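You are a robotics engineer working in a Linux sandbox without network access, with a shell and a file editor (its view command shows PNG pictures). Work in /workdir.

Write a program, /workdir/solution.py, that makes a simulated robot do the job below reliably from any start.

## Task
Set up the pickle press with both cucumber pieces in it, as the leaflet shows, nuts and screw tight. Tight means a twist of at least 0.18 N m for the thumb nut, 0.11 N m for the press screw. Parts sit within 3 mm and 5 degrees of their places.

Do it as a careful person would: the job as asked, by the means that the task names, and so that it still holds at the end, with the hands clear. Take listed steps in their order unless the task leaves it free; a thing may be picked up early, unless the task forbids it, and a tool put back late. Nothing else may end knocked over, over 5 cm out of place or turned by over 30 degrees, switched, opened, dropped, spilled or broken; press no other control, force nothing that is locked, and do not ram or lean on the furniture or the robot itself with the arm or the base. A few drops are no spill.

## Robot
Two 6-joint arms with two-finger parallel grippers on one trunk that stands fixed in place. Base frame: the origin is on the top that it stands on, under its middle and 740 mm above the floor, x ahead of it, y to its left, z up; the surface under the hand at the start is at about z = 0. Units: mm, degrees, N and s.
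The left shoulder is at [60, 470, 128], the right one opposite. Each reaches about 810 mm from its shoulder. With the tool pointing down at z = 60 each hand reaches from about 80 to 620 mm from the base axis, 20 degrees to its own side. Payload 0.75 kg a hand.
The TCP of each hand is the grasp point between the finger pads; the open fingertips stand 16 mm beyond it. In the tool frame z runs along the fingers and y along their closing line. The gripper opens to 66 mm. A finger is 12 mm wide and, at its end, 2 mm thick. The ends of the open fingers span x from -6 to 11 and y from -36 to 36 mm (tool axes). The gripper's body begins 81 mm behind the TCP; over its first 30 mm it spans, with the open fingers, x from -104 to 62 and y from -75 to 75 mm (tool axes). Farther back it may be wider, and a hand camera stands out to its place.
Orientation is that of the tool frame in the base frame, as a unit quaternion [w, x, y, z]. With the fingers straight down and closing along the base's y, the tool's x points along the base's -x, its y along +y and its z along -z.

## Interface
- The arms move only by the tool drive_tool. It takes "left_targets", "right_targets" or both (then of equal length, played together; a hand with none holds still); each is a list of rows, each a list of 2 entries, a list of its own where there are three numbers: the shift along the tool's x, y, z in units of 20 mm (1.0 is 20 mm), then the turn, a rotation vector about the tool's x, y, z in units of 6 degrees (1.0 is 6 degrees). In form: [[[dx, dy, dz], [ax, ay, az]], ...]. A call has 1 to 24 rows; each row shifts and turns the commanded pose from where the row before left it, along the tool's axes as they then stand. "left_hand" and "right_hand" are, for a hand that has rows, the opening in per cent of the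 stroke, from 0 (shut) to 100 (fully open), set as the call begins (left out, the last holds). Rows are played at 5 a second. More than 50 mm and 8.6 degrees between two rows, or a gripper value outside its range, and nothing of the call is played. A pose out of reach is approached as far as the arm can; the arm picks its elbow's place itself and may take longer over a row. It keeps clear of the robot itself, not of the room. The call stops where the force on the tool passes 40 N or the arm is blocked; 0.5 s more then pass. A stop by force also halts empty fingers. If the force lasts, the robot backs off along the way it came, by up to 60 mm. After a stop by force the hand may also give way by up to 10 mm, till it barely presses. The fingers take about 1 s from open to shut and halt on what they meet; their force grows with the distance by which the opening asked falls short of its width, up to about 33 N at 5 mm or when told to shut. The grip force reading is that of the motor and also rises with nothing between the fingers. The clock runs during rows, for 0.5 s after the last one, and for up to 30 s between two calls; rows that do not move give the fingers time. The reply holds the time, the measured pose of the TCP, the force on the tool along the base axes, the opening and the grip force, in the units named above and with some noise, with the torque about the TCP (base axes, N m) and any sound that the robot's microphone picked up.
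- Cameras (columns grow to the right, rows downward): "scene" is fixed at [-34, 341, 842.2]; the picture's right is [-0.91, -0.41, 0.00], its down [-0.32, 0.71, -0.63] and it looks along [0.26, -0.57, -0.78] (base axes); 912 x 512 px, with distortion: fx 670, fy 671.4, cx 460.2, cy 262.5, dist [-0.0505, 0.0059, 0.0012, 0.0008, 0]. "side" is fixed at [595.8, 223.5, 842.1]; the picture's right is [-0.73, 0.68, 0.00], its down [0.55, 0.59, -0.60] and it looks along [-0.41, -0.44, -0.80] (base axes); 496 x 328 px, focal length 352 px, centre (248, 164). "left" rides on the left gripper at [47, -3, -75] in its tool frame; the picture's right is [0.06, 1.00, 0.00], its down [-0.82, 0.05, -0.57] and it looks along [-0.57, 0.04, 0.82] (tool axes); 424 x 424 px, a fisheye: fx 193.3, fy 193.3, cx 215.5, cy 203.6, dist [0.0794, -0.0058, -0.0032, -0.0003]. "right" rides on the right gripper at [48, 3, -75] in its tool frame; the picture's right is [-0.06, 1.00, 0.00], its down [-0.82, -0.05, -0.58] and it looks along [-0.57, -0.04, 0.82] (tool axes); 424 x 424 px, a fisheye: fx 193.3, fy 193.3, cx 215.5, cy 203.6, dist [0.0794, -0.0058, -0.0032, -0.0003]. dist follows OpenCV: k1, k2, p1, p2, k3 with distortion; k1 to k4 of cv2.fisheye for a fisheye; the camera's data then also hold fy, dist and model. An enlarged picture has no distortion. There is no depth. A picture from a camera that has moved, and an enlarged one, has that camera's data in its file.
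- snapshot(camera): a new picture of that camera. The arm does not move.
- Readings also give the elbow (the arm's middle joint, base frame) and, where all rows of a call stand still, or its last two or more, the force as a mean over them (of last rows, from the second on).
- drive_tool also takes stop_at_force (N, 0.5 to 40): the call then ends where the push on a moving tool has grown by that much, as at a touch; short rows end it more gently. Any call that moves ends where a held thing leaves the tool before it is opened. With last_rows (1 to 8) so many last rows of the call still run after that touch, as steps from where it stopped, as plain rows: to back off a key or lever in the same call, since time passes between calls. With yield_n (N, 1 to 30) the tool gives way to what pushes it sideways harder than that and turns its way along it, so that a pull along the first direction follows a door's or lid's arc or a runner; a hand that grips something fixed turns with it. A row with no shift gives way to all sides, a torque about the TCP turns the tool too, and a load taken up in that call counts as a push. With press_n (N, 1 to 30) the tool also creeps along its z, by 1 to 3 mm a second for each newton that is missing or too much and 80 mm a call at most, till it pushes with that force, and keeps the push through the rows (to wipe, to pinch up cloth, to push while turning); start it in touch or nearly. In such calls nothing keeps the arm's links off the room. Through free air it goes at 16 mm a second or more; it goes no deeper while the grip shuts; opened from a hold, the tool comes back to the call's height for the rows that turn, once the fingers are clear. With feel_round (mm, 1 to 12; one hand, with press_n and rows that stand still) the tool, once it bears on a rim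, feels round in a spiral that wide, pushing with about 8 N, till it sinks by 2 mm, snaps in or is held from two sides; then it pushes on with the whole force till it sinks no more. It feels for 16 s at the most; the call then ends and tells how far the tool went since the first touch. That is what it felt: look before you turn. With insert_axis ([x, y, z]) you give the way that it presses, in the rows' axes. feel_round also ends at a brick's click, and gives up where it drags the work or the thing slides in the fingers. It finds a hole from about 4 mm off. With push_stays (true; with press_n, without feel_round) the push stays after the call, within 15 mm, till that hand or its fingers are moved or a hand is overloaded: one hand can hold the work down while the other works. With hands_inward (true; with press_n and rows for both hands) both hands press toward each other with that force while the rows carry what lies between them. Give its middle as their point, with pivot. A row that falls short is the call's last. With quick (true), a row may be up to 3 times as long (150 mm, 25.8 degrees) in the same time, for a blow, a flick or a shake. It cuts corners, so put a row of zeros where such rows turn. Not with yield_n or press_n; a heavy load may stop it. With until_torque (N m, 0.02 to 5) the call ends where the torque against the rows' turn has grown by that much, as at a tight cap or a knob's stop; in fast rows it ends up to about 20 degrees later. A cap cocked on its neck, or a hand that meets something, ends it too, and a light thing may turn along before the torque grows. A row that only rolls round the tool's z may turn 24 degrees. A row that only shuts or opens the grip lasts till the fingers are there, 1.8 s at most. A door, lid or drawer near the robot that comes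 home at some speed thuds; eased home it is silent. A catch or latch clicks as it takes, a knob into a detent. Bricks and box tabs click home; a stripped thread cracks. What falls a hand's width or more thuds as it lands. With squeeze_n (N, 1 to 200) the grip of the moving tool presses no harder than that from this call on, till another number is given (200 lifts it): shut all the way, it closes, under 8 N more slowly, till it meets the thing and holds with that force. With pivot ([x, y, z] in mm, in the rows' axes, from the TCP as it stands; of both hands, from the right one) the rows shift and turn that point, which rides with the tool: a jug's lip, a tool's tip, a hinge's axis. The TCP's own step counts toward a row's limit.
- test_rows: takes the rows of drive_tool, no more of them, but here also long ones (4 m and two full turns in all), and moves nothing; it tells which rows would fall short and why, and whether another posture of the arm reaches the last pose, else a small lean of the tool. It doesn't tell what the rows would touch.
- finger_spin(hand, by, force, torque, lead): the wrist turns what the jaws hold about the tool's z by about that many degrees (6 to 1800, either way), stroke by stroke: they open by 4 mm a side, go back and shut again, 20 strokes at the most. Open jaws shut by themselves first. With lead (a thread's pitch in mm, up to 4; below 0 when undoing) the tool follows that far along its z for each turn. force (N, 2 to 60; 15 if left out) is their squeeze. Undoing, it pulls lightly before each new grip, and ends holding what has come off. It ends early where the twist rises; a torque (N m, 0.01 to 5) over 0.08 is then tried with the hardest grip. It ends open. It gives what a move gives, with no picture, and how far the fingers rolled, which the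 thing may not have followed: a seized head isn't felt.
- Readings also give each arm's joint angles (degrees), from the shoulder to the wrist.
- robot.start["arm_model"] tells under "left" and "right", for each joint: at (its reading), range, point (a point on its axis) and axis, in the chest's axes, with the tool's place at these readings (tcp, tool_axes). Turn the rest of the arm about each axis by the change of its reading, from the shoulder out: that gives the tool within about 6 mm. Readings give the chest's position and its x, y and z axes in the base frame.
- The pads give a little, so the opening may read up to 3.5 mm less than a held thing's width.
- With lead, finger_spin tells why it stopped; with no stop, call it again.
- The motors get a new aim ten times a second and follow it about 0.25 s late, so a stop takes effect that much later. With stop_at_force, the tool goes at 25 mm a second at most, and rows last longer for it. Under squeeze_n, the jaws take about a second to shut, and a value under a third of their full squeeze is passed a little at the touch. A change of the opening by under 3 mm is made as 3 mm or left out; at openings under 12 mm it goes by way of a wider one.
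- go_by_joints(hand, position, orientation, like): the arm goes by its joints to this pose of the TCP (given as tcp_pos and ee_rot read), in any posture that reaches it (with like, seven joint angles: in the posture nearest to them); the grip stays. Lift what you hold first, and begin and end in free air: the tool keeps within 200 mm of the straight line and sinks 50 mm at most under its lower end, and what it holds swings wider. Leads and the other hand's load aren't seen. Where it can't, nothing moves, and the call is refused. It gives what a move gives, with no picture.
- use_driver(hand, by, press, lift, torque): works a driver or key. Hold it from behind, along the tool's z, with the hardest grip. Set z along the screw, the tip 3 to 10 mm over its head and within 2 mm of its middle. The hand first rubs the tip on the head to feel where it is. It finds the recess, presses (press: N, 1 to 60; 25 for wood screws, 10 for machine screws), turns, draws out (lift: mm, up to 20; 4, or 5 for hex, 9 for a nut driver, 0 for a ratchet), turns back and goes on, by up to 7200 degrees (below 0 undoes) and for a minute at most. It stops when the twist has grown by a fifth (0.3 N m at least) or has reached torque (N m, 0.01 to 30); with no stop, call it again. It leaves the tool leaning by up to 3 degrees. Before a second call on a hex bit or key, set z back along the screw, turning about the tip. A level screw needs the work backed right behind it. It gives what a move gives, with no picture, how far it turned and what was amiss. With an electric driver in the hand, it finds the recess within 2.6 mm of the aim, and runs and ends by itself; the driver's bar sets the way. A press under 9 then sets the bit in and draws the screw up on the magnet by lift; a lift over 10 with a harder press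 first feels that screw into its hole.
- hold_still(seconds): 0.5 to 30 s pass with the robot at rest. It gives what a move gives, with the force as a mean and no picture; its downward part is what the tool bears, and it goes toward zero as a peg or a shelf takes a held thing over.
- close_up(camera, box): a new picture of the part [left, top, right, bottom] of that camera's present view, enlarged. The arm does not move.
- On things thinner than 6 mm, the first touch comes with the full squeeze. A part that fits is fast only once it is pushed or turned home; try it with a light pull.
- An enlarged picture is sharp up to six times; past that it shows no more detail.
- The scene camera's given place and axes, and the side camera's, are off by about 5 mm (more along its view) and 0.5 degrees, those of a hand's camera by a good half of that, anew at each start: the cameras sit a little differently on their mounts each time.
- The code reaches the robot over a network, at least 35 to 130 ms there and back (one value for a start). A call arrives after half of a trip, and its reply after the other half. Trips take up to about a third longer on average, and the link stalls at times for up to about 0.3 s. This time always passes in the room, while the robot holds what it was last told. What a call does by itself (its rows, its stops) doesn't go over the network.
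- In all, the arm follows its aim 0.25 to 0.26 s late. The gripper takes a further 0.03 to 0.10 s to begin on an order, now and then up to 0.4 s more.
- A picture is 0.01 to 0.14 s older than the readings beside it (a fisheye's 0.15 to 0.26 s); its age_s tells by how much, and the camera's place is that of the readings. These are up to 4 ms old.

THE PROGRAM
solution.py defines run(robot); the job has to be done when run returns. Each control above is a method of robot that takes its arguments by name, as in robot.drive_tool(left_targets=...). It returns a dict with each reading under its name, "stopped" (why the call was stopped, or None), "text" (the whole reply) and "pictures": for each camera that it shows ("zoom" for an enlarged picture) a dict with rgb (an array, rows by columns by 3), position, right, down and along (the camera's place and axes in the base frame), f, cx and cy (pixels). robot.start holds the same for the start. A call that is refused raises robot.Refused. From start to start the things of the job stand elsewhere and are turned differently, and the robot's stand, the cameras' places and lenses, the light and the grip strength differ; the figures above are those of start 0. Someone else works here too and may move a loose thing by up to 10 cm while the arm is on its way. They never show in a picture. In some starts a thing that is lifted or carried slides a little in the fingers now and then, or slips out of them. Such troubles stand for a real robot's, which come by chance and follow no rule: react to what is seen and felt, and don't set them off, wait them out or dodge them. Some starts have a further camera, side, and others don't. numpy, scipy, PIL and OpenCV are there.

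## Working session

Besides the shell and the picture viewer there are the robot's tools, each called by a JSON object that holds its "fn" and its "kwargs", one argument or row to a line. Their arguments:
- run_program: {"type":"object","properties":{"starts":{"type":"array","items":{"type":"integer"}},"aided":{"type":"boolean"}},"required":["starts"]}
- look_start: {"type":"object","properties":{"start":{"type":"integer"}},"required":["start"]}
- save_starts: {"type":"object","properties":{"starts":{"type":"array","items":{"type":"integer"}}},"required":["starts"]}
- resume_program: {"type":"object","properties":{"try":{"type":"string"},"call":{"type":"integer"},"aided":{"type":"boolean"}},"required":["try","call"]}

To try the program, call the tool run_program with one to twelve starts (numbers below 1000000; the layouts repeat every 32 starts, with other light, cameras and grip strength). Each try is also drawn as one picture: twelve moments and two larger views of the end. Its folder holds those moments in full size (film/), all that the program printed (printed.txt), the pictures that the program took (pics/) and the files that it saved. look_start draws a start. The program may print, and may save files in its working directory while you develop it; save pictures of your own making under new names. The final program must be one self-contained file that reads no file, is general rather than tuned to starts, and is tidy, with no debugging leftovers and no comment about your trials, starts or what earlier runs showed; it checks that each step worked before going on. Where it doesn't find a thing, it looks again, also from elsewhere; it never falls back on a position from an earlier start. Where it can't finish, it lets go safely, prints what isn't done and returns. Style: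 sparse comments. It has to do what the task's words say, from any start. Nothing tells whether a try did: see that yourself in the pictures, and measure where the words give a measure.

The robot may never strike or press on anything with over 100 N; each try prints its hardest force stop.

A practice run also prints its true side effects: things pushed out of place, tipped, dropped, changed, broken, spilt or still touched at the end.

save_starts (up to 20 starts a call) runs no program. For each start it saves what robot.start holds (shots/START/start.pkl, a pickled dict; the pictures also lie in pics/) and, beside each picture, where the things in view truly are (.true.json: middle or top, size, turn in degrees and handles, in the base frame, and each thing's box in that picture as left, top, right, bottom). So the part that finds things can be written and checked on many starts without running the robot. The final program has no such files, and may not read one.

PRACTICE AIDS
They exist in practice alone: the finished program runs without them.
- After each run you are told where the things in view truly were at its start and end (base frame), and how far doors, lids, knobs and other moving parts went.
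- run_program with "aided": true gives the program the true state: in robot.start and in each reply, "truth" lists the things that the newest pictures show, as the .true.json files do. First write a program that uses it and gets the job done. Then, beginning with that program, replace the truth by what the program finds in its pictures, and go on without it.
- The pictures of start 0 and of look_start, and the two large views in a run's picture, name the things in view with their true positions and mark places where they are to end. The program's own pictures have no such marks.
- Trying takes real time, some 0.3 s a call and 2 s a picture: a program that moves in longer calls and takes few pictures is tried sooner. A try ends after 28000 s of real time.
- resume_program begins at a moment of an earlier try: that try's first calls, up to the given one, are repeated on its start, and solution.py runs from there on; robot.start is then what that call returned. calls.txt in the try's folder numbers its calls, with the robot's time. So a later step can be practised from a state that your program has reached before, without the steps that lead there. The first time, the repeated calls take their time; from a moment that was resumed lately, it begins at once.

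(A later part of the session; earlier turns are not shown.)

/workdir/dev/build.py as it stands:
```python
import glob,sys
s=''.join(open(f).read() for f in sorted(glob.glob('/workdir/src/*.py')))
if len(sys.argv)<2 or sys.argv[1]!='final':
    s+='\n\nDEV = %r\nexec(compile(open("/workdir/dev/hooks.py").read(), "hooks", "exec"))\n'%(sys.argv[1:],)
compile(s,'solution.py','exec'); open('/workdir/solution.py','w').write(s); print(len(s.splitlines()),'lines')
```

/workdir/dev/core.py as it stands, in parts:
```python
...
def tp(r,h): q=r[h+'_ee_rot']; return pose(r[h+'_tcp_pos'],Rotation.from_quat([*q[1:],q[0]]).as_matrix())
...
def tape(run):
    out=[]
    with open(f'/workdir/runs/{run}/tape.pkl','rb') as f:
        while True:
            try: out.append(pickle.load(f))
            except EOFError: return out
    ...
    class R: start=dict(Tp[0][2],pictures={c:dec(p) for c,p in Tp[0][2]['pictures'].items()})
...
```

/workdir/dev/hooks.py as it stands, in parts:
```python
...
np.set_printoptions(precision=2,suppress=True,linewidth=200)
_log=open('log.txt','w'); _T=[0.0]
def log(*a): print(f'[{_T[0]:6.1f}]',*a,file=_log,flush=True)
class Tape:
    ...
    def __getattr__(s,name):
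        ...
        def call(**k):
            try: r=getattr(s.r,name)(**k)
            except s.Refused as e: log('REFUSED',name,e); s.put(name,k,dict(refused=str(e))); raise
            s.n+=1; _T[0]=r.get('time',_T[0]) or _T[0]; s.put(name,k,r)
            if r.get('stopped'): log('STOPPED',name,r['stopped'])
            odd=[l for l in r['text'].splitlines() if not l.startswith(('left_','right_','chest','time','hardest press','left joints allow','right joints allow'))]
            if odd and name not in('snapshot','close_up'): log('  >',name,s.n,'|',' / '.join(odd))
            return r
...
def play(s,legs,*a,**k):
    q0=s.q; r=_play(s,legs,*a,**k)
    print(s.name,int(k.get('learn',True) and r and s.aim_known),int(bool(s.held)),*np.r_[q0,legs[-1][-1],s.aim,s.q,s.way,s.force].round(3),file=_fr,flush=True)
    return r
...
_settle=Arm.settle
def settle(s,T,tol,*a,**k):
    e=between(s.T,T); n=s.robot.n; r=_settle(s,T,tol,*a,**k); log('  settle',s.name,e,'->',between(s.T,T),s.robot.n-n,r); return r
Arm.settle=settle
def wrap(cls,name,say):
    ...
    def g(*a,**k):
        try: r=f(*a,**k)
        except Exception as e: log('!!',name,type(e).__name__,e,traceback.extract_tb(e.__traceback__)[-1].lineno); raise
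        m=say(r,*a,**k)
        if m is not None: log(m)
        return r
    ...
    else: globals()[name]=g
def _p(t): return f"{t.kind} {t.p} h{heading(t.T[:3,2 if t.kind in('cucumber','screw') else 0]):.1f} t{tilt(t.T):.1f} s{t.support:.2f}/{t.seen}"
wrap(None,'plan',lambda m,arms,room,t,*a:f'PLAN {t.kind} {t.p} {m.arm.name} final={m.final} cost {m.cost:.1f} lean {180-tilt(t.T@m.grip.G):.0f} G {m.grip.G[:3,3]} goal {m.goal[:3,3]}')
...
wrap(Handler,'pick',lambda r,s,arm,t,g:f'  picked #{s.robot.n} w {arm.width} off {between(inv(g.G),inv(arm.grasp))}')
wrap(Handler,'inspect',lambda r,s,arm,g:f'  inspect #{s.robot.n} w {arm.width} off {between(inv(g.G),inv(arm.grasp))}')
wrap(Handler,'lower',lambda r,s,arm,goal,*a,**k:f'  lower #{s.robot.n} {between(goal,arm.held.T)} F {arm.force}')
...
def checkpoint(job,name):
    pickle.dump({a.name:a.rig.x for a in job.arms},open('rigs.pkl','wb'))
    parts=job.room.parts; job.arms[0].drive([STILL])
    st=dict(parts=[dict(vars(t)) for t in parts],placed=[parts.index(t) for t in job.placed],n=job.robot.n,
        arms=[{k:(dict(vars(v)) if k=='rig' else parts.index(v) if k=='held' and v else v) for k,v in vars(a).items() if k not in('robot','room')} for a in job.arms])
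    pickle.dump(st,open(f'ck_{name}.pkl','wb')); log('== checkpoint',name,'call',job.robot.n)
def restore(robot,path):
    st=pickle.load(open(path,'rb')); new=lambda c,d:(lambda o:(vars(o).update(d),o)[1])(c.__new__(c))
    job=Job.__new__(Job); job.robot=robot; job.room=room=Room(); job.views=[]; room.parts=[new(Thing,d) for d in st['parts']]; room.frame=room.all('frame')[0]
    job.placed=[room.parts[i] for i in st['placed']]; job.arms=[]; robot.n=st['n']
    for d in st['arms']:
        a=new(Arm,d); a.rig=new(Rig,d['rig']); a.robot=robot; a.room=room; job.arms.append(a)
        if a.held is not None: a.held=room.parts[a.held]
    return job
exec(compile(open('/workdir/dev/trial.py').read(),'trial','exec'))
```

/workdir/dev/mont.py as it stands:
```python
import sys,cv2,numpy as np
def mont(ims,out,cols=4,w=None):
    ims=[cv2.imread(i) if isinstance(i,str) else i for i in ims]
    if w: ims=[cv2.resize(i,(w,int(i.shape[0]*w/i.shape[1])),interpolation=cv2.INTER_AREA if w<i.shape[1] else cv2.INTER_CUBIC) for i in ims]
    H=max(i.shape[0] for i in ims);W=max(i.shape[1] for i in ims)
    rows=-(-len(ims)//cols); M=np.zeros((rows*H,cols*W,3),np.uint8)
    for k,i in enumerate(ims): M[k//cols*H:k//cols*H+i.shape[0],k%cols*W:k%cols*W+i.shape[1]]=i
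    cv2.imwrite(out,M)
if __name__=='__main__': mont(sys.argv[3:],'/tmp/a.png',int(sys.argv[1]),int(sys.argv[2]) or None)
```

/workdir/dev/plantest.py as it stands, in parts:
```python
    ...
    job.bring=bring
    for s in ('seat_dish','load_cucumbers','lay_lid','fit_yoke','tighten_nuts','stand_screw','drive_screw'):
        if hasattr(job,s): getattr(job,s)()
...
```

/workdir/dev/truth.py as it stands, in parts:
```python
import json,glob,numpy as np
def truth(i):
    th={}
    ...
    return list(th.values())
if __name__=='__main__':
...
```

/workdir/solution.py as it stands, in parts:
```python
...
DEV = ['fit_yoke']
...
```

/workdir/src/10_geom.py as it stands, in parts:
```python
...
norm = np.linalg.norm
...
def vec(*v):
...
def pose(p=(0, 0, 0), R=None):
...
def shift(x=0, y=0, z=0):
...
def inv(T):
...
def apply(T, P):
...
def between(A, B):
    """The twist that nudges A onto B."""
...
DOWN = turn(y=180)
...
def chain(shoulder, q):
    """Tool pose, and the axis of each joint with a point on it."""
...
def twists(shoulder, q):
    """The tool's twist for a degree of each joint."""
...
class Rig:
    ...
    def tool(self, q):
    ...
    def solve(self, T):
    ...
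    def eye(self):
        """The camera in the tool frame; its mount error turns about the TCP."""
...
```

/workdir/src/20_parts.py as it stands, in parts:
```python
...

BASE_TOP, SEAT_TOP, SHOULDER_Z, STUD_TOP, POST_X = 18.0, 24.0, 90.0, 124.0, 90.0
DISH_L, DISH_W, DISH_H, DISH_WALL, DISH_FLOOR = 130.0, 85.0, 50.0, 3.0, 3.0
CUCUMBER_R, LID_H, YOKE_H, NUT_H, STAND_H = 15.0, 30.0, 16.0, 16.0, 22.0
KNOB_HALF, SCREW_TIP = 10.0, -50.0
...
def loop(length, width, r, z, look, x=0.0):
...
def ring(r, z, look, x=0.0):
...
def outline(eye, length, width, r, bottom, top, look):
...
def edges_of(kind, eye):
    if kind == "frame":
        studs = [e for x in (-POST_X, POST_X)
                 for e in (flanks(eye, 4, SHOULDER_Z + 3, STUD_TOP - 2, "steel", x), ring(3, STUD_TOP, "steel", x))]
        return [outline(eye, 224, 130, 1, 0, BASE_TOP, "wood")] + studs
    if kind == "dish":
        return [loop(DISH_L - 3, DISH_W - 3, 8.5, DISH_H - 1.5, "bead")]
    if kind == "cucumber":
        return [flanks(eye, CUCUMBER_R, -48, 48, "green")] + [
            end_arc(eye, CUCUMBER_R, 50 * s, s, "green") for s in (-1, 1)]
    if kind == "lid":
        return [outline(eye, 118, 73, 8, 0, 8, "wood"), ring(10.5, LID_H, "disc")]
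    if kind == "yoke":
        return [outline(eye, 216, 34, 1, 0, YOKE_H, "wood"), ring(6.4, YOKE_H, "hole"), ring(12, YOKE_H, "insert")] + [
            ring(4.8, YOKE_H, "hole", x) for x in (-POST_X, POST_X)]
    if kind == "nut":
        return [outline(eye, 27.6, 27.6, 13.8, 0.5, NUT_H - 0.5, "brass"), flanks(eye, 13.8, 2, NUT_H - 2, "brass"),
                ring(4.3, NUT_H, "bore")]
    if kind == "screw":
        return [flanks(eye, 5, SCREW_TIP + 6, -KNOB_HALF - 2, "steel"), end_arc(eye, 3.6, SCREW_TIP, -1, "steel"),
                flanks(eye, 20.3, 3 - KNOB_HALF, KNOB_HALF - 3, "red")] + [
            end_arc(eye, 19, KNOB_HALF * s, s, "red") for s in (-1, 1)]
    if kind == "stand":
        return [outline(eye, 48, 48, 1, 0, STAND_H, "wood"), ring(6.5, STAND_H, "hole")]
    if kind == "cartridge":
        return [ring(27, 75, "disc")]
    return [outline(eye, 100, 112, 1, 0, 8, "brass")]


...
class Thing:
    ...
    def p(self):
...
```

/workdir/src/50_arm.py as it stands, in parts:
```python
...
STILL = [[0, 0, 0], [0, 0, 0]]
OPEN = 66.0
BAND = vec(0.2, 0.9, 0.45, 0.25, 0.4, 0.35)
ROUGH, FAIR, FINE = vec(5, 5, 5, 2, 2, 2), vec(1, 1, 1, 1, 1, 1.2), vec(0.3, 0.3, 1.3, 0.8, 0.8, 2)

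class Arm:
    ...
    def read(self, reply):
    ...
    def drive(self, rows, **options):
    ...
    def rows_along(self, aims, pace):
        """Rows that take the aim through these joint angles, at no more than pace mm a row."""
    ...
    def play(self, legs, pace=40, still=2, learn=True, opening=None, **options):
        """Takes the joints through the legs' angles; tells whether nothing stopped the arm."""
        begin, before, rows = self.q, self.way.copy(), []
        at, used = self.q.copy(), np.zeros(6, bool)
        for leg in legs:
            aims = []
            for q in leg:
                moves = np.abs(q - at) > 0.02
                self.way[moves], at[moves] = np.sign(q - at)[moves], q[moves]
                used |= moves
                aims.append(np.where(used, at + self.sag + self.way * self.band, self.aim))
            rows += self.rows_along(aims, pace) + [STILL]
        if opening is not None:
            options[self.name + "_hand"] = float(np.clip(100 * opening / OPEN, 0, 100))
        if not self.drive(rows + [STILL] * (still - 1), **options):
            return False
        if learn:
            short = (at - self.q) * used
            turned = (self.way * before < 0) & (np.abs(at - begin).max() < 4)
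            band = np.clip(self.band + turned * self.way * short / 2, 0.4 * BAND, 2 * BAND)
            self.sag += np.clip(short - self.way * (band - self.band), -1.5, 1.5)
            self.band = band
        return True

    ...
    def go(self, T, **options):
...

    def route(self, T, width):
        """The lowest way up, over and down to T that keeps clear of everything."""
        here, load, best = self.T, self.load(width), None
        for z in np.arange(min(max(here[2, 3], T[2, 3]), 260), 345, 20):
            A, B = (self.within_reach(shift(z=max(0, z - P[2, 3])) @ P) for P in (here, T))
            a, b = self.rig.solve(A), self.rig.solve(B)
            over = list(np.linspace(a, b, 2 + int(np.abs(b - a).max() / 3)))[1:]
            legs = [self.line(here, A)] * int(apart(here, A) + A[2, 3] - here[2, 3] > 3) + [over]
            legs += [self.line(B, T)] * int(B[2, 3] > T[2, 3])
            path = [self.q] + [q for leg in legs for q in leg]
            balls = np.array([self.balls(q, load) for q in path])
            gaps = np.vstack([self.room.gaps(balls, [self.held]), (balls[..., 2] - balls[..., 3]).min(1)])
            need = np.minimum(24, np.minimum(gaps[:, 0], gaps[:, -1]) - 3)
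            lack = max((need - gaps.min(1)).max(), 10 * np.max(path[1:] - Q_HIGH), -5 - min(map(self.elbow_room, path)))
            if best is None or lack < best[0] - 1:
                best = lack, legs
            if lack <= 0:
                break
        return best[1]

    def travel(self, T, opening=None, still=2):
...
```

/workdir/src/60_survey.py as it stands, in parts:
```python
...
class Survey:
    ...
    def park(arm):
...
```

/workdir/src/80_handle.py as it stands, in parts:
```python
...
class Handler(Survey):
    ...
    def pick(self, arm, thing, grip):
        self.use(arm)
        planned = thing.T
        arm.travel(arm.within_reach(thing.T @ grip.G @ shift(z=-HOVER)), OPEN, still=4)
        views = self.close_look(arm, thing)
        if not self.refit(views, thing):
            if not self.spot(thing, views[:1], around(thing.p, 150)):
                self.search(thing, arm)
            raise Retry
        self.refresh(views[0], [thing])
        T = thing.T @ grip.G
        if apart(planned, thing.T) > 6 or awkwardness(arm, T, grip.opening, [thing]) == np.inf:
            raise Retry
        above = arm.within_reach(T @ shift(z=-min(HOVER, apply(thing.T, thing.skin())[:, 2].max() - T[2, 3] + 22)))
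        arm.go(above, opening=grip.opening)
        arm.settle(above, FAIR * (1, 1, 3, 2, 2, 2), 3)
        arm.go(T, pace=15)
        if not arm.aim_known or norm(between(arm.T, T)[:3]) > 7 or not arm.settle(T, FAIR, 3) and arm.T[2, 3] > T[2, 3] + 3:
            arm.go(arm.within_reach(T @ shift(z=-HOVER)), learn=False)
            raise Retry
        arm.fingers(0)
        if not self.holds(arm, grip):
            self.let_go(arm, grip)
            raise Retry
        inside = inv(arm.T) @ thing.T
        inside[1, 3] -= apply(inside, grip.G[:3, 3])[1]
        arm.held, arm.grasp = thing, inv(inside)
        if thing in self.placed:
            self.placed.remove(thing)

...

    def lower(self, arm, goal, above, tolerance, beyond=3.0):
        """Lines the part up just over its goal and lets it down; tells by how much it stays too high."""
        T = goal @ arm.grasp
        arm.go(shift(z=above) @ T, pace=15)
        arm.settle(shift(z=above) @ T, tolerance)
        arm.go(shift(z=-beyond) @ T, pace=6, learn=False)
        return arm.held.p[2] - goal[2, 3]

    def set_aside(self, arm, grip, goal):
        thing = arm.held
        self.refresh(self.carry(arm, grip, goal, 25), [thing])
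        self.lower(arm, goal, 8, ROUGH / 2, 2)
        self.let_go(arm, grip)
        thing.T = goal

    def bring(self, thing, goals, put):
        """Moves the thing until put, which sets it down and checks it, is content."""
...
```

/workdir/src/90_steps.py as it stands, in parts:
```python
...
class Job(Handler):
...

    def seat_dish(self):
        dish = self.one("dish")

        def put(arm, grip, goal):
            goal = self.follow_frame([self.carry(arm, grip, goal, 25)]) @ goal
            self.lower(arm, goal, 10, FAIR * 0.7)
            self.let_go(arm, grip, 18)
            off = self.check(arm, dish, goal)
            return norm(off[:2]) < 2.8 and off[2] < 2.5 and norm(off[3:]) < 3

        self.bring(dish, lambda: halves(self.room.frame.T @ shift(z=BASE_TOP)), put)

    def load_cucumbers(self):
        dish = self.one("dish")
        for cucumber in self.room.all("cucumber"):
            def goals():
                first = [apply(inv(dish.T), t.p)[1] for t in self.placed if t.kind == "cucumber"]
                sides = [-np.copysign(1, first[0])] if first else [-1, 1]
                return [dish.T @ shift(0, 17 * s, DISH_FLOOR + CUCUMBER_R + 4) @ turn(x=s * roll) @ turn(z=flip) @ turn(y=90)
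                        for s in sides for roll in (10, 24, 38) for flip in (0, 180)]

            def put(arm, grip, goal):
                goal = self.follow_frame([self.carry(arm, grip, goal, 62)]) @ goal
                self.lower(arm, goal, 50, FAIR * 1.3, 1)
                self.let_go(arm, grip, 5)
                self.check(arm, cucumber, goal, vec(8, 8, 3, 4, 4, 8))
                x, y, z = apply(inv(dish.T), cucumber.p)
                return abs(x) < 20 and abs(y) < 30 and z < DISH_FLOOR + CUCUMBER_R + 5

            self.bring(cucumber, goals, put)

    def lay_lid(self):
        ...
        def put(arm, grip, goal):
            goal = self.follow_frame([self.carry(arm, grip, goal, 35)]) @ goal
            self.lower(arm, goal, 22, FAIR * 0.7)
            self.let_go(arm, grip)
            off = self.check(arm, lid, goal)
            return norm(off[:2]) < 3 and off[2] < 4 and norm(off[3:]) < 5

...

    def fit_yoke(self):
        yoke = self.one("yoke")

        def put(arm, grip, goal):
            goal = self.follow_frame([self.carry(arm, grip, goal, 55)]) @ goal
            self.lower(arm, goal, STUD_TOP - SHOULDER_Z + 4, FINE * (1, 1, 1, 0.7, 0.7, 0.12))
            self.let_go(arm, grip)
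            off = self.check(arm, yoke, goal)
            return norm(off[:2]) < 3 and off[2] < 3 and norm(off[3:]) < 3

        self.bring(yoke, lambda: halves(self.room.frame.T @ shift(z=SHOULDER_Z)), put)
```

View /tmp/a.png

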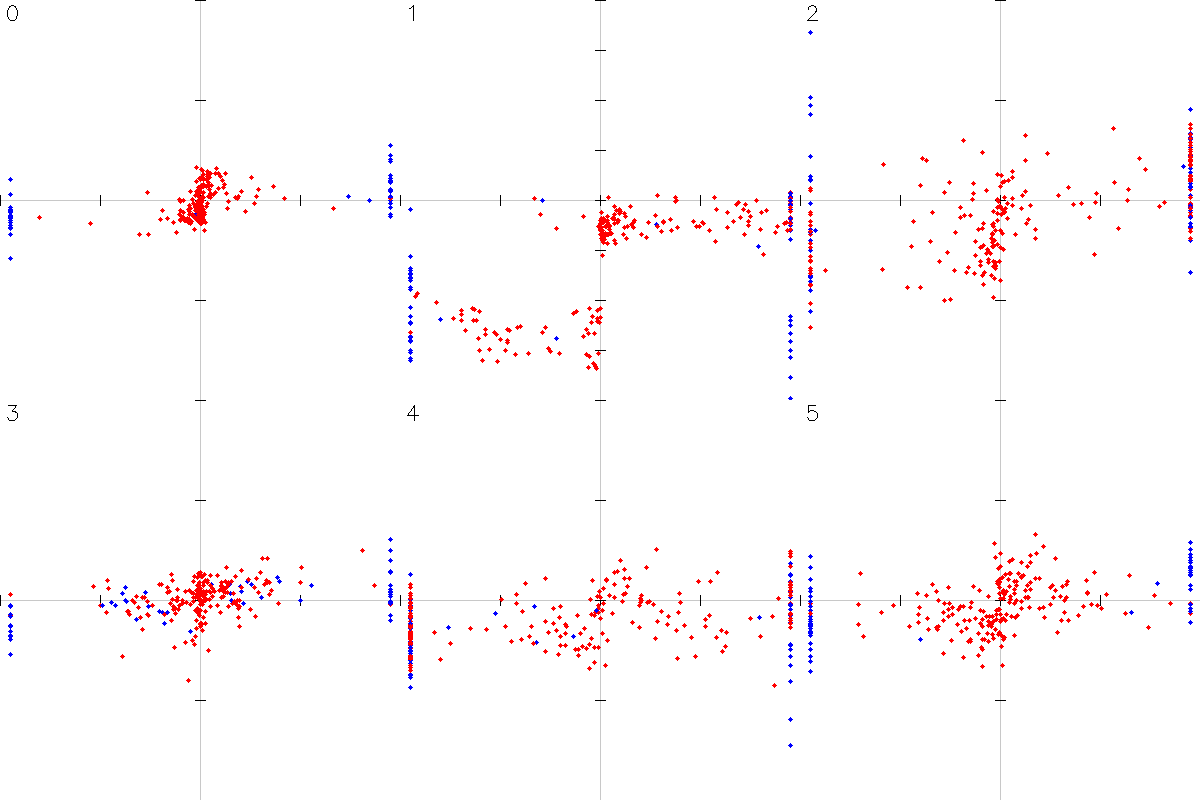

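```bash
cd /workdir && cat > /tmp/t4.py <<'E'
import sys; sys.path.insert(0,'/workdir/dev')
from core import *
Tp=tape('011_start32')
for n,(name,k,r) in enumerate(Tp[48:80],48):
    if 'right_tcp_pos' in r:
        rows=k.get('right_targets'); 
        print(n,name,r['time'],None if rows is None else (len(rows),np.round(np.sum(rows,0).ravel()*[20,20,20,6,6,6],2)),r['right_tcp_pos'],np.delete(r['right_joint angles'],2),'L',r.get('left_tcp_pos'))
print(Tp[60][2]['text'])
E
python3 /tmp/t4.py
```

```text
48 drive_tool 84.4 None [295.5, -391.2, 294.0] [ 18.9 -20.1  97.9  -0.5 101.6  22.9] L [292.1, 390.2, 294.6]
49 drive_tool 102.4 (1, array([0, 0, 0, 0, 0, 0])) [295.1, -391.4, 294.5] [ 18.9 -20.2  97.9  -0.5 101.6  22.9] L [290.1, 390.3, 294.1]
50 drive_tool 108.7 (24, array([-275.75,  268.2 ,  268.84,  -13.79,  -10.62,  -92.62])) [370.5, 40.6, 86.9] [ 55.6  43.9  50.7   9.8  71.9 -35.3] L [289.7, 390.3, 294.3]
53 drive_tool 110.3 (3, array([-0.63,  1.11, 13.02,  0.03, -0.33,  0.86])) [370.2, 45.1, 75.6] [ 55.7  45.   51.   10.4  70.3 -35.1] L [289.7, 390.3, 294.4]
54 drive_tool 111.8 (4, array([-3.01, -2.24, 26.19,  1.17, -0.29, -1.35])) [370.1, 54.3, 48.2] [ 56.5  47.8  51.    9.5  66.8 -35.6] L [289.6, 390.3, 294.4]
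55 drive_tool 113.1 (3, array([ 3.22,  3.3 ,  1.59, -0.98,  0.87,  1.18])) [366.6, 51.5, 43.0] [ 56.5  48.3  51.    9.9  68.  -34.7] L [289.4, 390.1, 294.7]
56 drive_tool 114.3 (3, array([-3.88, -3.64, -2.86,  0.99, -0.75, -0.68])) [369.5, 54.1, 44.1] [ 56.5  48.3  50.9   9.6  67.  -34.7] L [289.4, 390.1, 294.7]
57 drive_tool 115.5 (3, array([ 0.75,  1.12, -2.16, -0.38,  0.49, -0.17])) [369.1, 52.3, 43.6] [ 56.5  48.3  50.8   9.3  67.6 -34.8] L [289.4, 390.2, 294.8]
58 drive_tool 117.0 (2, array([0, 0, 0, 0, 0, 0])) [368.6, 52.5, 46.2] [ 56.5  48.4  50.1   9.4  68.5 -35. ] L [289.3, 390.2, 294.8]
59 drive_tool 118.4 (4, array([-10.46,  -1.27, -31.46,   0.88,  -1.16,  -0.26])) [368.3, 51.1, 54.5] [ 56.5  48.4  48.4   9.2  70.9 -34.6] L [289.3, 390.2, 294.9]
60 drive_tool 124.0 (24, array([216.69,   8.13, -72.93,  -0.53,   2.49,   2.76])) [353.5, -174.7, 92.4] [ 39.6   9.6 105.9  14.2  55.1 -54.3] L [289.1, 390.2, 295.1]
63 drive_tool 126.0 (4, array([ 1.25,  1.57, 18.55, -0.22,  0.02,  1.14])) [352.9, -171.5, 75.1] [ 40.   11.5 106.8  14.7  52.5 -53.8] L [289.0, 390.2, 295.1]
64 drive_tool 127.3 (3, array([ 1.73, -1.52,  0.48,  0.5 ,  0.39, -0.06])) [354.3, -172.2, 72.7] [ 40.1  11.6 107.2  14.1  51.8 -53.1] L [289.0, 390.2, 295.2]
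65 drive_tool 128.7 (3, array([ -3.  ,   0.8 , -13.13,   0.78,  -0.83,  -0.85])) [353.1, -173.2, 72.5] [ 40.1  11.5 107.3  14.   52.  -53.1] L [289.0, 390.2, 295.2]
66 drive_tool 130.0 (3, array([-2.06, -2.18, -1.57,  0.74, -0.59, -0.23])) [353.1, -173.2, 72.8] [ 40.1  11.5 107.3  14.   52.1 -53.2] L [289.0, 390.2, 295.2]
67 drive_tool 131.2 (3, array([-0.94, -0.77, -1.26,  0.31, -0.26, -0.03])) [353.6, -172.8, 73.5] [ 40.1  11.4 107.3  14.   51.9 -53.7] L [289.1, 390.4, 295.3]
68 drive_tool 132.4 (3, array([-0.31, -0.73, -0.55, -0.35, -0.65,  0.13])) [355.2, -171.9, 75.7] [ 39.9  11.2 107.3  14.7  51.5 -54.6] L [289.1, 390.5, 295.3]
69 drive_tool 133.7 (3, array([ 2.17,  1.72,  1.6 , -0.28,  0.28,  1.21])) [354.4, -171.9, 75.3] [ 39.9  11.1 107.4  14.8  51.5 -53.9] L [289.1, 390.5, 295.3]
70 drive_tool 135.7 (7, array([ 8.18,  0.35, 24.78, -1.42,  1.28, -0.11])) [355.0, -172.0, 71.3] [ 39.7  11.4 108.   15.5  50.4 -54.9] L [289.0, 390.5, 295.4]
71 drive_tool 136.9 (2, array([0, 0, 0, 0, 0, 0])) [355.4, -171.6, 64.3] [ 39.7  12.3 108.2  15.6  49.7 -55.1] L [289.0, 390.5, 295.4]
72 drive_tool 138.6 (5, array([ -9.2 ,  -4.43, -69.84,   1.94,  -1.77,  -0.41])) [355.2, -185.7, 114.3] [ 38.1   6.5 105.7  14.2  57.9 -53.9] L [289.0, 390.5, 295.5]
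73 drive_tool 140.2 (5, array([ -5.53,   0.41, -21.18,   0.19,  -0.07,   0.22])) [355.4, -186.7, 137.3] [ 38.    4.7 103.5  13.7  61.3 -52.9] L [289.0, 390.5, 295.5]
76 drive_tool 143.5 (9, array([-13.02,   8.74,  40.53,   0.13,  18.04,   0.07])) [351.4, -167.9, 117.7] [ 46.7  13.8  93.3  -1.5  71.9 -38.4] L [288.9, 390.5, 295.6]
79 drive_tool 145.2 (3, array([-0.42,  0.35, 17.33, -0.09,  0.33, -1.39])) [352.5, -167.4, 101.4] [ 46.8  15.1  94.6  -1.9  69.6 -38.7] L [288.9, 390.5, 295.6]
time: 124.0
left_tcp_pos: [289.1, 390.2, 295.1]
left_ee_rot: [-0.013, -0.027, 0.999, -0.015]
left_force: [0.6, -1.0, -0.4]
left_mean force: [0.77, 0.12, 0.23]
left_ft_torque: [-0.01, 0.0, 0.0]
left_gripper_width: 66.0
left_finger_force: 0.0
left_joint angles: [17.4, -20.2, 0.0, 97.8, 2.2, 103.2, 20.9]
left_elbow: [14.0, 484.0, 430.0]
right_tcp_pos: [353.5, -174.7, 92.4]
right_ee_rot: [0.095, -0.681, 0.72, 0.096]
right_force: [0.4, -0.1, 0.4]
right_mean force: [0.39, 0.35, 0.24]
right_ft_torque: [-0.08, 0.14, 0.02]
right_gripper_width: 2.5
right_finger_force: 31.1
right_joint angles: [39.6, 9.6, 0.0, 105.9, 14.2, 55.1, -54.3]
right_elbow: [143.9, -401.0, 413.9]
right joints allow a turn about the tool's z of: [230.0, -120.0]
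chest position: [-0.1, -0.2, 127.9]
chest axes: [[1.0, 0.0, 0.0], [0.0, 1.0, 0.0], [0.0, 0.0, 1.0]]
```

```bash
cd /workdir && python3 - <<'E'
import re
def sub(f,a,b,n=1):
    s=open(f).read(); assert s.count(a)>=1,(f,a); open(f,'w').write(s.replace(a,b) if n==0 else s.replace(a,b,n))
sub('src/20_parts.py','BASE_TOP, SEAT_TOP, SHOULDER_Z, STUD_TOP, POST_X = 18.0, 24.0, 90.0, 124.0, 90.0','BASE_TOP, SEAT_Z, SEAT_TOP, SHOULDER_Z, STUD_TOP, POST_X = 20.0, 22.0, 28.0, 90.0, 124.0, 90.0')
sub('src/20_parts.py','loop(DISH_L - 3, DISH_W - 3, 8.5, DISH_H - 1.5, "bead")','loop(DISH_L - 2.4, DISH_W - 2.4, 8.8, DISH_H - 1.5, "bead")')
sub('src/20_parts.py','outline(eye, 118, 73, 8, 0, 8, "wood")','outline(eye, 117.2, 72.2, 8, 0, 8, "wood")')
sub('src/20_parts.py','outline(eye, 216, 34, 1, 0, YOKE_H, "wood"), ring(6.4, YOKE_H, "hole")','outline(eye, 215.6, 33.6, 1, 0, YOKE_H, "wood"), ring(6, YOKE_H, "hole")')
sub('src/20_parts.py','ring(4.8, YOKE_H, "hole", x)','ring(4.6, YOKE_H, "hole", x)')
sub('src/20_parts.py','ring(6.5, STAND_H, "hole")','ring(6.2, STAND_H, "hole")')
sub('src/90_steps.py','shift(z=BASE_TOP)','shift(z=SEAT_Z)')
sub('src/50_arm.py','BAND = vec(0.2, 0.9, 0.45, 0.25, 0.4, 0.35)','BAND = vec(0.13, 1.1, 0.25, 0.08, 0.13, 0.13)')
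E
cat > dev/sub.py <<'E'
def sub(f,a,b):
    f='/workdir/'+f; s=open(f).read(); assert s.count(a)==1,(f,a,s.count(a)); open(f,'w').write(s.replace(a,b))
E
cat > dev/trial.py <<'E'
STEPS=['survey','seat_dish','load_cucumbers','lay_lid','fit_yoke','tighten_nuts','stand_screw','drive_screw']
def run(robot):
    """DEV = [last step] or [last step, run to resume, checkpoint]; last step 'x' runs dev/x.py"""
    t0=time.time(); robot=Tape(robot); steps=STEPS[:STEPS.index(DEV[0])+1] if DEV and DEV[0]!='x' else STEPS
    if len(DEV)>1: job=restore(robot,f'/workdir/runs/{DEV[1]}/ck_{DEV[2]}.pkl'); steps=steps[steps.index(DEV[2])+1:]
    else: job=Job(robot)
    try:
        if DEV and DEV[0]=='x': exec(compile(open('/workdir/dev/x.py').read(),'x','exec'),dict(globals(),job=job,robot=robot)); steps=[]
        for name in steps:
            getattr(job,name)()
            if name=='survey':
                for a in job.arms: log(a.name,a.rig.x)
                for t in job.room.parts: log(_p(t),round(float(t.score),2))
            checkpoint(job,name)
        for a in job.arms: job.park(a)
    except Exception: log(traceback.format_exc())
    log('wall',round(time.time()-t0))
E
cat > dev/x.py <<'E'
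a=job.arms[0]
T=shift(330,-200,190)@DOWN
a.travel(T)
for k in range(10):
    a.drive([STILL]*(1 if k<5 else 5)); log('still',a.aim-a.q,between(chain(a.shoulder,a.aim)[0],chain(a.shoulder,a.q)[0]))
for j in (0,2,4,5):
  for d in [0.1]*6+[-0.1]*8:
    a.drive(a.rows_along([a.aim+np.eye(6)[j]*d],40)+[STILL]); log('step',j,d,a.aim-a.q)
E
python3 dev/build.py x 011_start32 survey
```

```text
1422 lines
```

{"fn": "resume_program", "kwargs": {
  "try": "011_start32",
  "call": 49
}}

```text
start 32: the program ran to its end; ended at 179 s after 68 calls; force stops 0; side effects: none; picture: runs/012_start32/film.png
truly, at the start (base frame, mm): enamel dish middle [412.0, 57.0, 25.0], turned 92.0 degrees; cucumber piece middle [198.0, -188.0, 15.0], turned -81.0 degrees; cucumber piece middle [219.0, -11.0, 21.0], turned -105.0 degrees; drop lid middle [370.0, -448.0, 15.0], turned 161.0 degrees; yoke bar middle [269.0, -195.0, 8.0], turned -83.0 degrees; thumb nut middle [164.0, -303.0, 8.0], turned -12.0 degrees; thumb nut middle [147.0, -366.0, 8.0], turned 79.0 degrees; press screw middle [388.0, -335.0, 21.0], turned -5.0 degrees; lock knob middle [355.0, 420.0, 159.0], turned -90.0 degrees; filter housing middle [355.0, 420.0, 87.0], turned 90.0 degrees; stained cartridge middle [355.0, 420.0, 70.0], turned 90.0 degrees; leaflet middle [614.0, 450.0, 133.0], turned -90.0 degrees; screw stand middle [300.0, -348.0, 11.0], turned -90.0 degrees; steel tray middle [335.0, 610.0, 14.0], turned -90.0 degrees; new cartridge middle [335.0, 250.0, 38.0], turned 90.0 degrees; press frame middle [395.0, -170.0, 62.0], turned -90.0 degrees
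truly, at the end (base frame, mm): enamel dish middle [412.0, 57.0, 25.0], turned 92.0 degrees; cucumber piece middle [198.0, -188.0, 15.0], turned -81.0 degrees; cucumber piece middle [219.0, -11.0, 21.0], turned -105.0 degrees; drop lid middle [370.0, -448.0, 15.0], turned 161.0 degrees; yoke bar middle [269.0, -195.0, 8.0], turned -83.0 degrees; thumb nut middle [164.0, -303.0, 8.0], turned -12.0 degrees; thumb nut middle [147.0, -366.0, 8.0], turned 79.0 degrees; press screw middle [388.0, -335.0, 21.0], turned -5.0 degrees; lock knob middle [355.0, 420.0, 159.0], turned -90.0 degrees; filter housing middle [355.0, 420.0, 87.0], turned 90.0 degrees; stained cartridge middle [355.0, 420.0, 70.0], turned 90.0 degrees; screw stand middle [300.0, -348.0, 11.0], turned -90.0 degrees; new cartridge middle [335.0, 250.0, 38.0], turned 90.0 degrees; steel tray middle [335.0, 610.0, 14.0], turned -90.0 degrees; press frame middle [395.0, -170.0, 62.0], turned -90.0 degrees; leaflet middle [614.0, 450.0, 133.0], turned -90.0 degrees
```

```bash
cd /workdir && cut -c9- runs/012_start32/log.txt
```

```text
 still [ 0.04 -0.29  0.39  0.01 -0.46  0.14] [ 0.43 -0.02  0.09 -0.26  0.25  0.1 ]
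 still [ 0.06 -0.33  0.39 -0.03 -0.47  0.15] [ 0.43 -0.02 -0.21 -0.28  0.31  0.09]
 still [ 0.04 -0.37  0.4   0.   -0.51  0.13] [ 0.34 -0.02 -0.42 -0.34  0.34  0.1 ]
 still [ 0.04 -0.38  0.36  0.01 -0.49  0.14] [ 0.34 -0.12 -0.71 -0.37  0.36  0.1 ]
 still [ 0.04 -0.37  0.32  0.   -0.46  0.14] [ 0.23 -0.12 -0.82 -0.37  0.36  0.1 ]
 still [ 0.04 -0.41  0.3  -0.03 -0.47  0.14] [ 0.13 -0.12 -1.21 -0.39  0.43  0.1 ]
 still [ 0.03 -0.4   0.25 -0.   -0.45  0.13] [ 0.04 -0.22 -1.42 -0.43  0.43  0.11]
 still [ 0.04 -0.43  0.2   0.   -0.42  0.14] [ 0.04 -0.32 -1.83 -0.46  0.45  0.1 ]
 still [ 0.03 -0.48  0.17 -0.   -0.38  0.13] [ 0.04 -0.22 -2.31 -0.49  0.48  0.11]
 still [ 0.03 -0.5   0.14 -0.   -0.4   0.13] [-0.08 -0.33 -2.63 -0.53  0.54  0.11]
 step 0 0.1 [ 0.13 -0.52  0.13 -0.   -0.39  0.13]
 step 0 0.1 [ 0.04 -0.5   0.07 -0.   -0.39 -0.06]
 step 0 0.1 [ 0.13 -0.51  0.05 -0.   -0.38 -0.07]
 step 0 0.1 [ 0.13 -0.53  0.07 -0.   -0.32 -0.16]
 step 0 0.1 [ 0.11 -0.53 -0.01  0.05 -0.03 -0.01]
 step 0 0.1 [ 0.15 -0.52 -0.08  0.05  0.01 -0.04]
 step 0 -0.1 [ 0.06 -0.54 -0.1   0.02 -0.01 -0.03]
 step 0 -0.1 [-0.05 -0.59 -0.14  0.01  0.03 -0.04]
 step 0 -0.1 [-0.16 -0.6  -0.14  0.05  0.   -0.04]
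 step 0 -0.1 [-0.17 -0.57 -0.17  0.05  0.02  0.06]
 step 0 -0.1 [-0.12 -0.54 -0.2   0.02 -0.04  0.18]
 step 0 -0.1 [-0.2  -0.58 -0.15  0.03 -0.11  0.19]
 step 0 -0.1 [-0.2  -0.6  -0.17  0.03 -0.22  0.18]
 step 0 -0.1 [-0.29 -0.62 -0.12  0.03 -0.26  0.19]
 step 2 0.1 [-0.19 -0.63 -0.01  0.03 -0.26  0.18]
 step 2 0.1 [-0.18 -0.63  0.07  0.04 -0.26  0.13]
 step 2 0.1 [-0.16 -0.65  0.03  0.08 -0.13  0.13]
 step 2 0.1 [-0.17 -0.65 -0.1   0.08  0.    0.13]
 step 2 0.1 [-0.17 -0.65 -0.06  0.08  0.04  0.13]
 step 2 0.1 [-0.19 -0.62 -0.01  0.07  0.06  0.12]
 step 2 -0.1 [-0.2  -0.63 -0.15  0.11  0.09  0.12]
 step 2 -0.1 [-0.19 -0.64 -0.28  0.11  0.1   0.12]
 step 2 -0.1 [-0.2  -0.62 -0.42  0.11  0.13  0.12]
 step 2 -0.1 [-0.16 -0.65 -0.46  0.08  0.01  0.13]
 step 2 -0.1 [-0.16 -0.65 -0.53  0.08  0.01  0.13]
 step 2 -0.1 [-0.15 -0.68 -0.55  0.09 -0.07  0.14]
 step 2 -0.1 [-0.14 -0.68 -0.49  0.13 -0.26  0.14]
 step 2 -0.1 [-0.09 -0.67 -0.55 -0.1  -0.09  0.23]
 step 4 0.1 [-0.08 -0.68 -0.54 -0.1   0.02  0.24]
 step 4 0.1 [-0.06 -0.69 -0.51 -0.09  0.12  0.24]
 step 4 0.1 [-0.06 -0.69 -0.51 -0.09  0.22  0.24]
 step 4 0.1 [-0.04 -0.71 -0.45 -0.1   0.24  0.2 ]
 step 4 0.1 [-0.04 -0.71 -0.45 -0.1   0.34  0.2 ]
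 step 4 0.1 [-0.01 -0.67 -0.47 -0.1  -0.03  0.21]
 step 4 -0.1 [ 0.   -0.68 -0.42 -0.09 -0.17  0.22]
 step 4 -0.1 [-0.   -0.71 -0.37 -0.09 -0.3   0.22]
 step 4 -0.1 [-0.02 -0.74 -0.36  0.01 -0.03  0.26]
 step 4 -0.1 [-0.02 -0.74 -0.36  0.01 -0.13  0.26]
 step 4 -0.1 [-0.02 -0.72 -0.4   0.01 -0.18  0.26]
 step 4 -0.1 [-0.02 -0.74 -0.38  0.01 -0.27  0.26]
 step 4 -0.1 [-0.02 -0.76 -0.33  0.01 -0.39  0.26]
 step 4 -0.1 [-0.02 -0.71 -0.32  0.07 -0.22  0.26]
 step 5 0.1 [-0.03 -0.73 -0.32  0.06 -0.21  0.35]
 step 5 0.1 [-0.07 -0.73 -0.3   0.13 -0.21 -0.06]
 step 5 0.1 [-0.07 -0.75 -0.25  0.13 -0.23  0.04]
 step 5 0.1 [-0.07 -0.75 -0.25  0.13 -0.23  0.14]
 step 5 0.1 [-0.07 -0.75 -0.25  0.13 -0.23  0.24]
 step 5 0.1 [-0.01 -0.77 -0.27 -0.15 -0.18  0.34]
 step 5 -0.1 [ 0.   -0.77 -0.26 -0.15 -0.17  0.13]
 step 5 -0.1 [ 0.01 -0.77 -0.24 -0.15 -0.17  0.04]
 step 5 -0.1 [ 0.01 -0.78 -0.21 -0.15 -0.17 -0.06]
 step 5 -0.1 [-0.02 -0.79 -0.2  -0.11 -0.17 -0.18]
 step 5 -0.1 [-0.02 -0.8  -0.18 -0.11 -0.19 -0.28]
 step 5 -0.1 [-0.02 -0.8  -0.18 -0.1  -0.19 -0.06]
 step 5 -0.1 [-0.04 -0.8  -0.18 -0.08 -0.19 -0.17]
 step 5 -0.1 [-0.04 -0.8  -0.18 -0.08 -0.19 -0.27]
 wall 62
```

```bash
cd /workdir && cat > /tmp/t4.py <<'E'
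import sys; sys.path.insert(0,'/workdir/dev')
from core import *
Tp=tape('012_start32'); P=None; out=[]
for n,(name,k,r) in enumerate(Tp[11:-1],11):
    T=tp(r,'right')
    if P is not None and 'right_targets' in k:
        d=np.sum(k['right_targets'],0).ravel()*[20,20,20,6,6,6]; R=P[:3,:3]
        c=np.r_[R@d[:3],R@d[3:]]; m=between(P,T)
        print(' '.join(f'{x:5.2f}' for x in c[:3]),'>',' '.join(f'{x:5.1f}' for x in m[:3]),'|',' '.join(f'{x:4.1f}' for x in m[3:]))
    P=T
E
python3 /tmp/t4.py
```

```text
-0.48  0.47 -0.00 >   0.0   0.0  -0.2 |  0.0  0.0  0.0
-0.48  0.47 -0.00 >  -1.1   0.7  -0.2 |  0.0  0.0  0.0
-0.48  0.47 -0.00 >  -0.1   0.0  -0.2 |  0.0  0.0  0.0
-0.48  0.47 -0.00 >  -0.2   0.7   0.0 |  0.0  0.0  0.0
-0.48  0.47 -0.00 >   0.0   0.9  -0.4 |  0.1 -0.2  0.3
-0.48  0.47 -0.00 >  -0.4   0.2  -0.3 |  0.0  0.0  0.0
 0.48 -0.47  0.00 >  -0.1  -0.1  -0.2 |  0.0  0.1  0.0
 0.48 -0.47  0.00 >  -0.1   0.1  -0.6 |  0.0  0.0  0.0
 0.48 -0.47  0.00 >   0.0  -0.1  -0.1 | -0.1  0.0  0.0
 0.48 -0.47  0.00 >   0.4  -0.5   0.1 |  0.0  0.0  0.0
 0.48 -0.47  0.00 >   0.4  -0.9   0.0 |  0.0  0.1  0.0
 0.48 -0.47  0.00 >   0.1  -0.1   0.0 |  0.0  0.0  0.0
 0.48 -0.47  0.00 >   0.2  -0.8  -0.2 | -0.1  0.1 -0.1
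 0.48 -0.47  0.00 >   0.1   0.0   0.1 |  0.0  0.0  0.0
-0.29 -0.30 -0.52 >   0.5  -0.4   0.0 | -0.0  0.0 -0.1
-0.29 -0.30 -0.52 >   0.0  -0.1  -0.1 | -0.0  0.0 -0.1
-0.29 -0.29 -0.52 >   0.1  -0.3  -0.9 | -0.1  0.0  0.0
-0.29 -0.30 -0.52 >  -0.4  -0.3  -1.2 |  0.0  0.0  0.0
-0.29 -0.30 -0.52 >  -0.1  -0.1  -0.3 |  0.0  0.0  0.0
-0.29 -0.30 -0.52 >  -0.2   0.0  -0.1 |  0.0  0.0  0.0
 0.29  0.30  0.52 >   0.0  -0.1  -0.2 | -0.1  0.0  0.0
 0.29  0.30  0.52 >   0.0  -0.1  -0.2 |  0.0  0.0  0.0
 0.29  0.30  0.52 >  -0.1   0.0  -0.1 |  0.0  0.0  0.0
 0.29  0.30  0.52 >   0.0  -0.2   0.1 |  0.0  0.1  0.0
 0.29  0.30  0.52 >   0.1   0.1   0.2 |  0.0  0.0  0.0
 0.29  0.30  0.52 >   0.1   0.0   0.2 |  0.0  0.0  0.0
 0.29  0.30  0.52 >   0.2  -0.2   0.8 | -0.1  0.0  0.0
 0.29  0.30  0.52 >   0.2   0.9   0.3 |  0.3 -0.0 -0.0
-0.25 -0.25  0.00 >   0.1   0.0   0.0 |  0.0  0.0  0.0
-0.25 -0.25  0.00 >   0.2   0.0   0.1 |  0.0  0.0  0.0
-0.25 -0.25  0.00 >   0.0   0.0   0.0 |  0.0  0.0  0.0
-0.25 -0.25  0.00 >   0.1  -0.1   0.1 | -0.0  0.0 -0.1
-0.25 -0.25  0.00 >   0.0   0.0   0.0 |  0.0  0.0  0.0
-0.25 -0.25  0.00 >  -1.1  -1.4   0.2 | -0.3  0.4  0.0
 0.25  0.25 -0.00 >   0.1   0.0   0.2 |  0.0  0.0  0.0
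 0.25  0.25 -0.00 >   0.1   0.1   0.1 |  0.0  0.0  0.0
 0.25  0.25 -0.00 >   1.1   0.8  -0.2 |  0.2 -0.4  0.1
 0.25  0.25 -0.00 >   0.0   0.0   0.0 |  0.0  0.0  0.0
 0.25  0.25 -0.00 >   0.0   0.0  -0.1 |  0.0  0.0  0.0
 0.25  0.25 -0.00 >   0.1   0.1   0.0 |  0.0  0.0  0.0
 0.25  0.25 -0.00 >   0.1   0.1   0.1 |  0.0  0.0  0.0
 0.25  0.25 -0.00 >   0.8   0.5   0.4 |  0.2 -0.2 -0.0
 0.00  0.00  0.00 >   0.0   0.1  -0.1 |  0.0  0.0  0.0
 0.00  0.00  0.00 >   0.0   0.1   0.1 | -0.1 -0.1 -0.5
 0.00  0.00  0.00 >   0.1   0.1   0.1 |  0.0  0.0  0.0
 0.00  0.00  0.00 >   0.0   0.0   0.0 |  0.0  0.0  0.0
 0.00  0.00  0.00 >   0.0   0.0   0.0 |  0.0  0.0  0.0
 0.00  0.00  0.00 >  -0.3   0.5  -0.2 |  0.2  0.1 -0.1
 0.00  0.00  0.00 >   0.1   0.0   0.0 | -0.0  0.0 -0.1
 0.00  0.00  0.00 >   0.1   0.0   0.1 |  0.0  0.0  0.0
 0.00  0.00  0.00 >   0.1   0.1   0.1 |  0.0  0.0  0.0
 0.00  0.00  0.00 >   0.0   0.1   0.0 |  0.0  0.0  0.0
 0.00  0.00  0.00 >   0.0   0.0   0.0 |  0.0  0.0  0.0
 0.00  0.00  0.00 >   0.0   0.0   0.0 |  0.0 -0.0  0.3
 0.00  0.00  0.00 >   0.0   0.0   0.0 |  0.0  0.0  0.0
 0.00  0.00  0.00 >   0.0   0.0   0.0 |  0.0  0.0  0.0
```

```bash
cd /workdir
python3 - <<'E'
import sys; sys.path.insert(0,'/workdir/dev')
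from sub import sub
sub('src/50_arm.py','BAND = vec(0.13, 1.1, 0.25, 0.08, 0.13, 0.13)','''BAND = vec(0.15, 1.1, 0.3, 0, 0, 0)
WRIST = np.arange(6) > 2  # these joints stick and slip by coarse steps''')
sub('src/50_arm.py','at, used = self.q.copy(), np.zeros(6, bool)','at, used = self.q.copy(), WRIST.copy()')
sub('src/50_arm.py','''            band = np.clip(self.band + turned * self.way * short / 2, 0.4 * BAND, 2 * BAND)
            self.sag += np.clip(short - self.way * (band - self.band), -1.5, 1.5)''','''            band = np.clip(self.band + turned * self.way * short / 3, 0.6 * BAND, 1.6 * BAND)
            self.sag += np.clip(short - self.way * (band - self.band), -1.5, 1.5) * np.where(WRIST, 0.25, 0.8)''')
s=open('/workdir/src/50_arm.py').read()
a=s.index('    def settle('); b=s.index('    def route(')
s=s[:a]+'''    def miss(self, T, tip):
        """The twist that is lacking to T, and the twist that each joint gives, both at a point of the tool."""
        J, lever = twists(self.shoulder, self.q), self.T[:3, :3] @ tip
        J[:3] += np.radians(np.cross(J[3:].T, lever)).T
        return between(self.T @ pose(tip), T @ pose(tip)), J

    def settle(self, T, tolerance, rounds=6, tip=vec(0, 0, 16)):
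        """Small moves, each by those joints that promise the least error, until the tool is at T."""
        for left in range(rounds, -1, -1):
            error, J = self.miss(T, tip)
            error, J, options = error / tolerance, J / tolerance[:, None], []
            if np.abs(error).max() < 1 or not left:
                return bool(np.abs(error).max() < 1)
            for use in itertools.product((0, 1), repeat=6):
                K = J * use
                dq = np.linalg.solve(K.T @ K + 1e-3 * np.eye(6), K.T @ error)
                jitter = np.where(WRIST, 0.15, 0.04 + 0.15 * self.band * (dq * self.way < 0))
                options.append((norm(error - K @ dq) ** 2 + norm(K * jitter) ** 2, dq))
            if not self.play([[self.q + min(options[1:], key=lambda o: o[0])[1]]]):
                return False

    def dip(self, T, tip):
        """A short move of a point of the tool to its place in T, with the wrist held still."""
        error, J = self.miss(T, tip)
        step = np.r_[np.linalg.solve(J[:3, :3], error[:3]), 0, 0, 0]
        return self.play([[self.q + step * share for share in (0.5, 1)]], pace=5, learn=False)

'''+s[b:]
open('/workdir/src/50_arm.py','w').write(s)
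sub('src/50_arm.py','ROUGH, FAIR, FINE = vec(5, 5, 5, 2, 2, 2), vec(1, 1, 1, 1, 1, 1.2), vec(0.3, 0.3, 1.3, 0.8, 0.8, 2)','ROUGH, FAIR, FINE = vec(2, 2, 3, 2, 2, 2), vec(0.8, 0.8, 1.5, 1, 1, 1), vec(0.4, 0.4, 1.5, 1, 1, 2)')
s=open('/workdir/src/80_handle.py').read()
a=s.index('    def lower('); b=s.index('    def set_aside(')
s=s[:a]+'''    def lower(self, arm, goal, entry, tolerance, beyond=2.0):
        """Lets the part down to its goal, lined up where it enters, this much higher; gives the height that is left."""
        T, thing = goal @ arm.grasp, arm.held
        tip = apply(inv(arm.grasp), (0, 0, SCREW_TIP * (thing.kind == "screw")))
        arm.go(shift(z=entry + 5) @ T, pace=15)
        arm.settle(shift(z=entry + 4) @ T, tolerance, tip=tip)
        arm.dip(shift(z=max(entry - 5, -beyond)) @ T, tip)
        if entry - 5 > -beyond and thing.p[2] - goal[2, 3] < entry - 1.5:
            arm.go(shift(z=-beyond) @ T, pace=6, learn=False)
        return thing.p[2] - goal[2, 3]

'''+s[b:]
open('/workdir/src/80_handle.py','w').write(s)
sub('src/80_handle.py','self.lower(arm, goal, 8, ROUGH / 2, 2)','self.lower(arm, goal, 2, ROUGH)')
sub('src/80_handle.py','arm.settle(above, FAIR * (1, 1, 3, 2, 2, 2), 3)','arm.settle(above, FAIR * (1.3, 1.3, 3, 2, 2, 2), 3)')
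sub('src/90_steps.py','self.lower(arm, goal, 10, FAIR * 0.7)','self.lower(arm, goal, SEAT_TOP - SEAT_Z, FAIR * (0.7, 0.7, 1, 1, 1, 0.6))')
sub('src/90_steps.py','off[2] < 2.5 and norm(off[3:]) < 3\n\n        self.bring(dish','off[2] < 1.5 and norm(off[3:]) < 2.5\n\n        self.bring(dish')
sub('src/90_steps.py','self.lower(arm, goal, 50, FAIR * 1.3, 1)','self.lower(arm, goal, 46, FAIR * 1.3, 1)')
sub('src/90_steps.py','self.lower(arm, goal, 22, FAIR * 0.7)','self.lower(arm, goal, 17, FAIR)')
sub('src/90_steps.py','self.lower(arm, goal, STUD_TOP - SHOULDER_Z + 4, FINE * (1, 1, 1, 0.7, 0.7, 0.12))','self.lower(arm, goal, STUD_TOP - SHOULDER_Z, FINE * (1, 1, 1, 0.7, 0.7, 0.15))')
sub('dev/hooks.py',"            if r.get('stopped')","            if r.get('truth'): _TR[:]=r['truth'] if isinstance(r['truth'],list) else r['truth']['things']\n            if r.get('stopped')")
sub('dev/hooks.py',"_T=[0.0]","_T=[0.0]; _TR=[]")
sub('dev/hooks.py','''s{t.support:.2f}/{t.seen}"''','''s{t.support:.2f}/{t.seen}"+_tr(t)
def _tr(t):
    c=[x for x in _TR if t.kind in x['name'] and (t.kind!='screw' or 'stand' not in x['name'])]
    if not c: return ''
    x=min(c,key=lambda x:norm(x['centre']-t.p)); return f" TRUE {x['centre']} {x.get('yaw')}"''')
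sub('dev/hooks.py',"f'  inspect #{s.robot.n} w {arm.width} off {between(inv(g.G),inv(arm.grasp))}'","f'  inspect #{s.robot.n} w {arm.width} off {between(inv(g.G),inv(arm.grasp))} {_p(arm.held)}'")
sub('dev/hooks.py',"    e=between(s.T,T); n=s.robot.n; r=_settle(s,T,tol,*a,**k); log('  settle',s.name,e,'->',between(s.T,T),s.robot.n-n,r); return r","    tip=k.get('tip',vec(0,0,16)); e=s.miss(T,tip)[0]; n=s.robot.n; r=_settle(s,T,tol,*a,**k)\n    if s.robot.n>n: log('  settle',e[:3],'->',s.miss(T,tip)[0],s.robot.n-n,r)\n    return r")
sub('dev/hooks.py',"exec(compile(open('/workdir/dev/trial.py')","wrap(Arm,'dip',lambda r,s,T,tip:f'  dip {s.miss(T,tip)[0][:3]} F {s.force}')\nexec(compile(open('/workdir/dev/trial.py')")
E
python3 dev/build.py fit_yoke
```

```text
1437 lines
```

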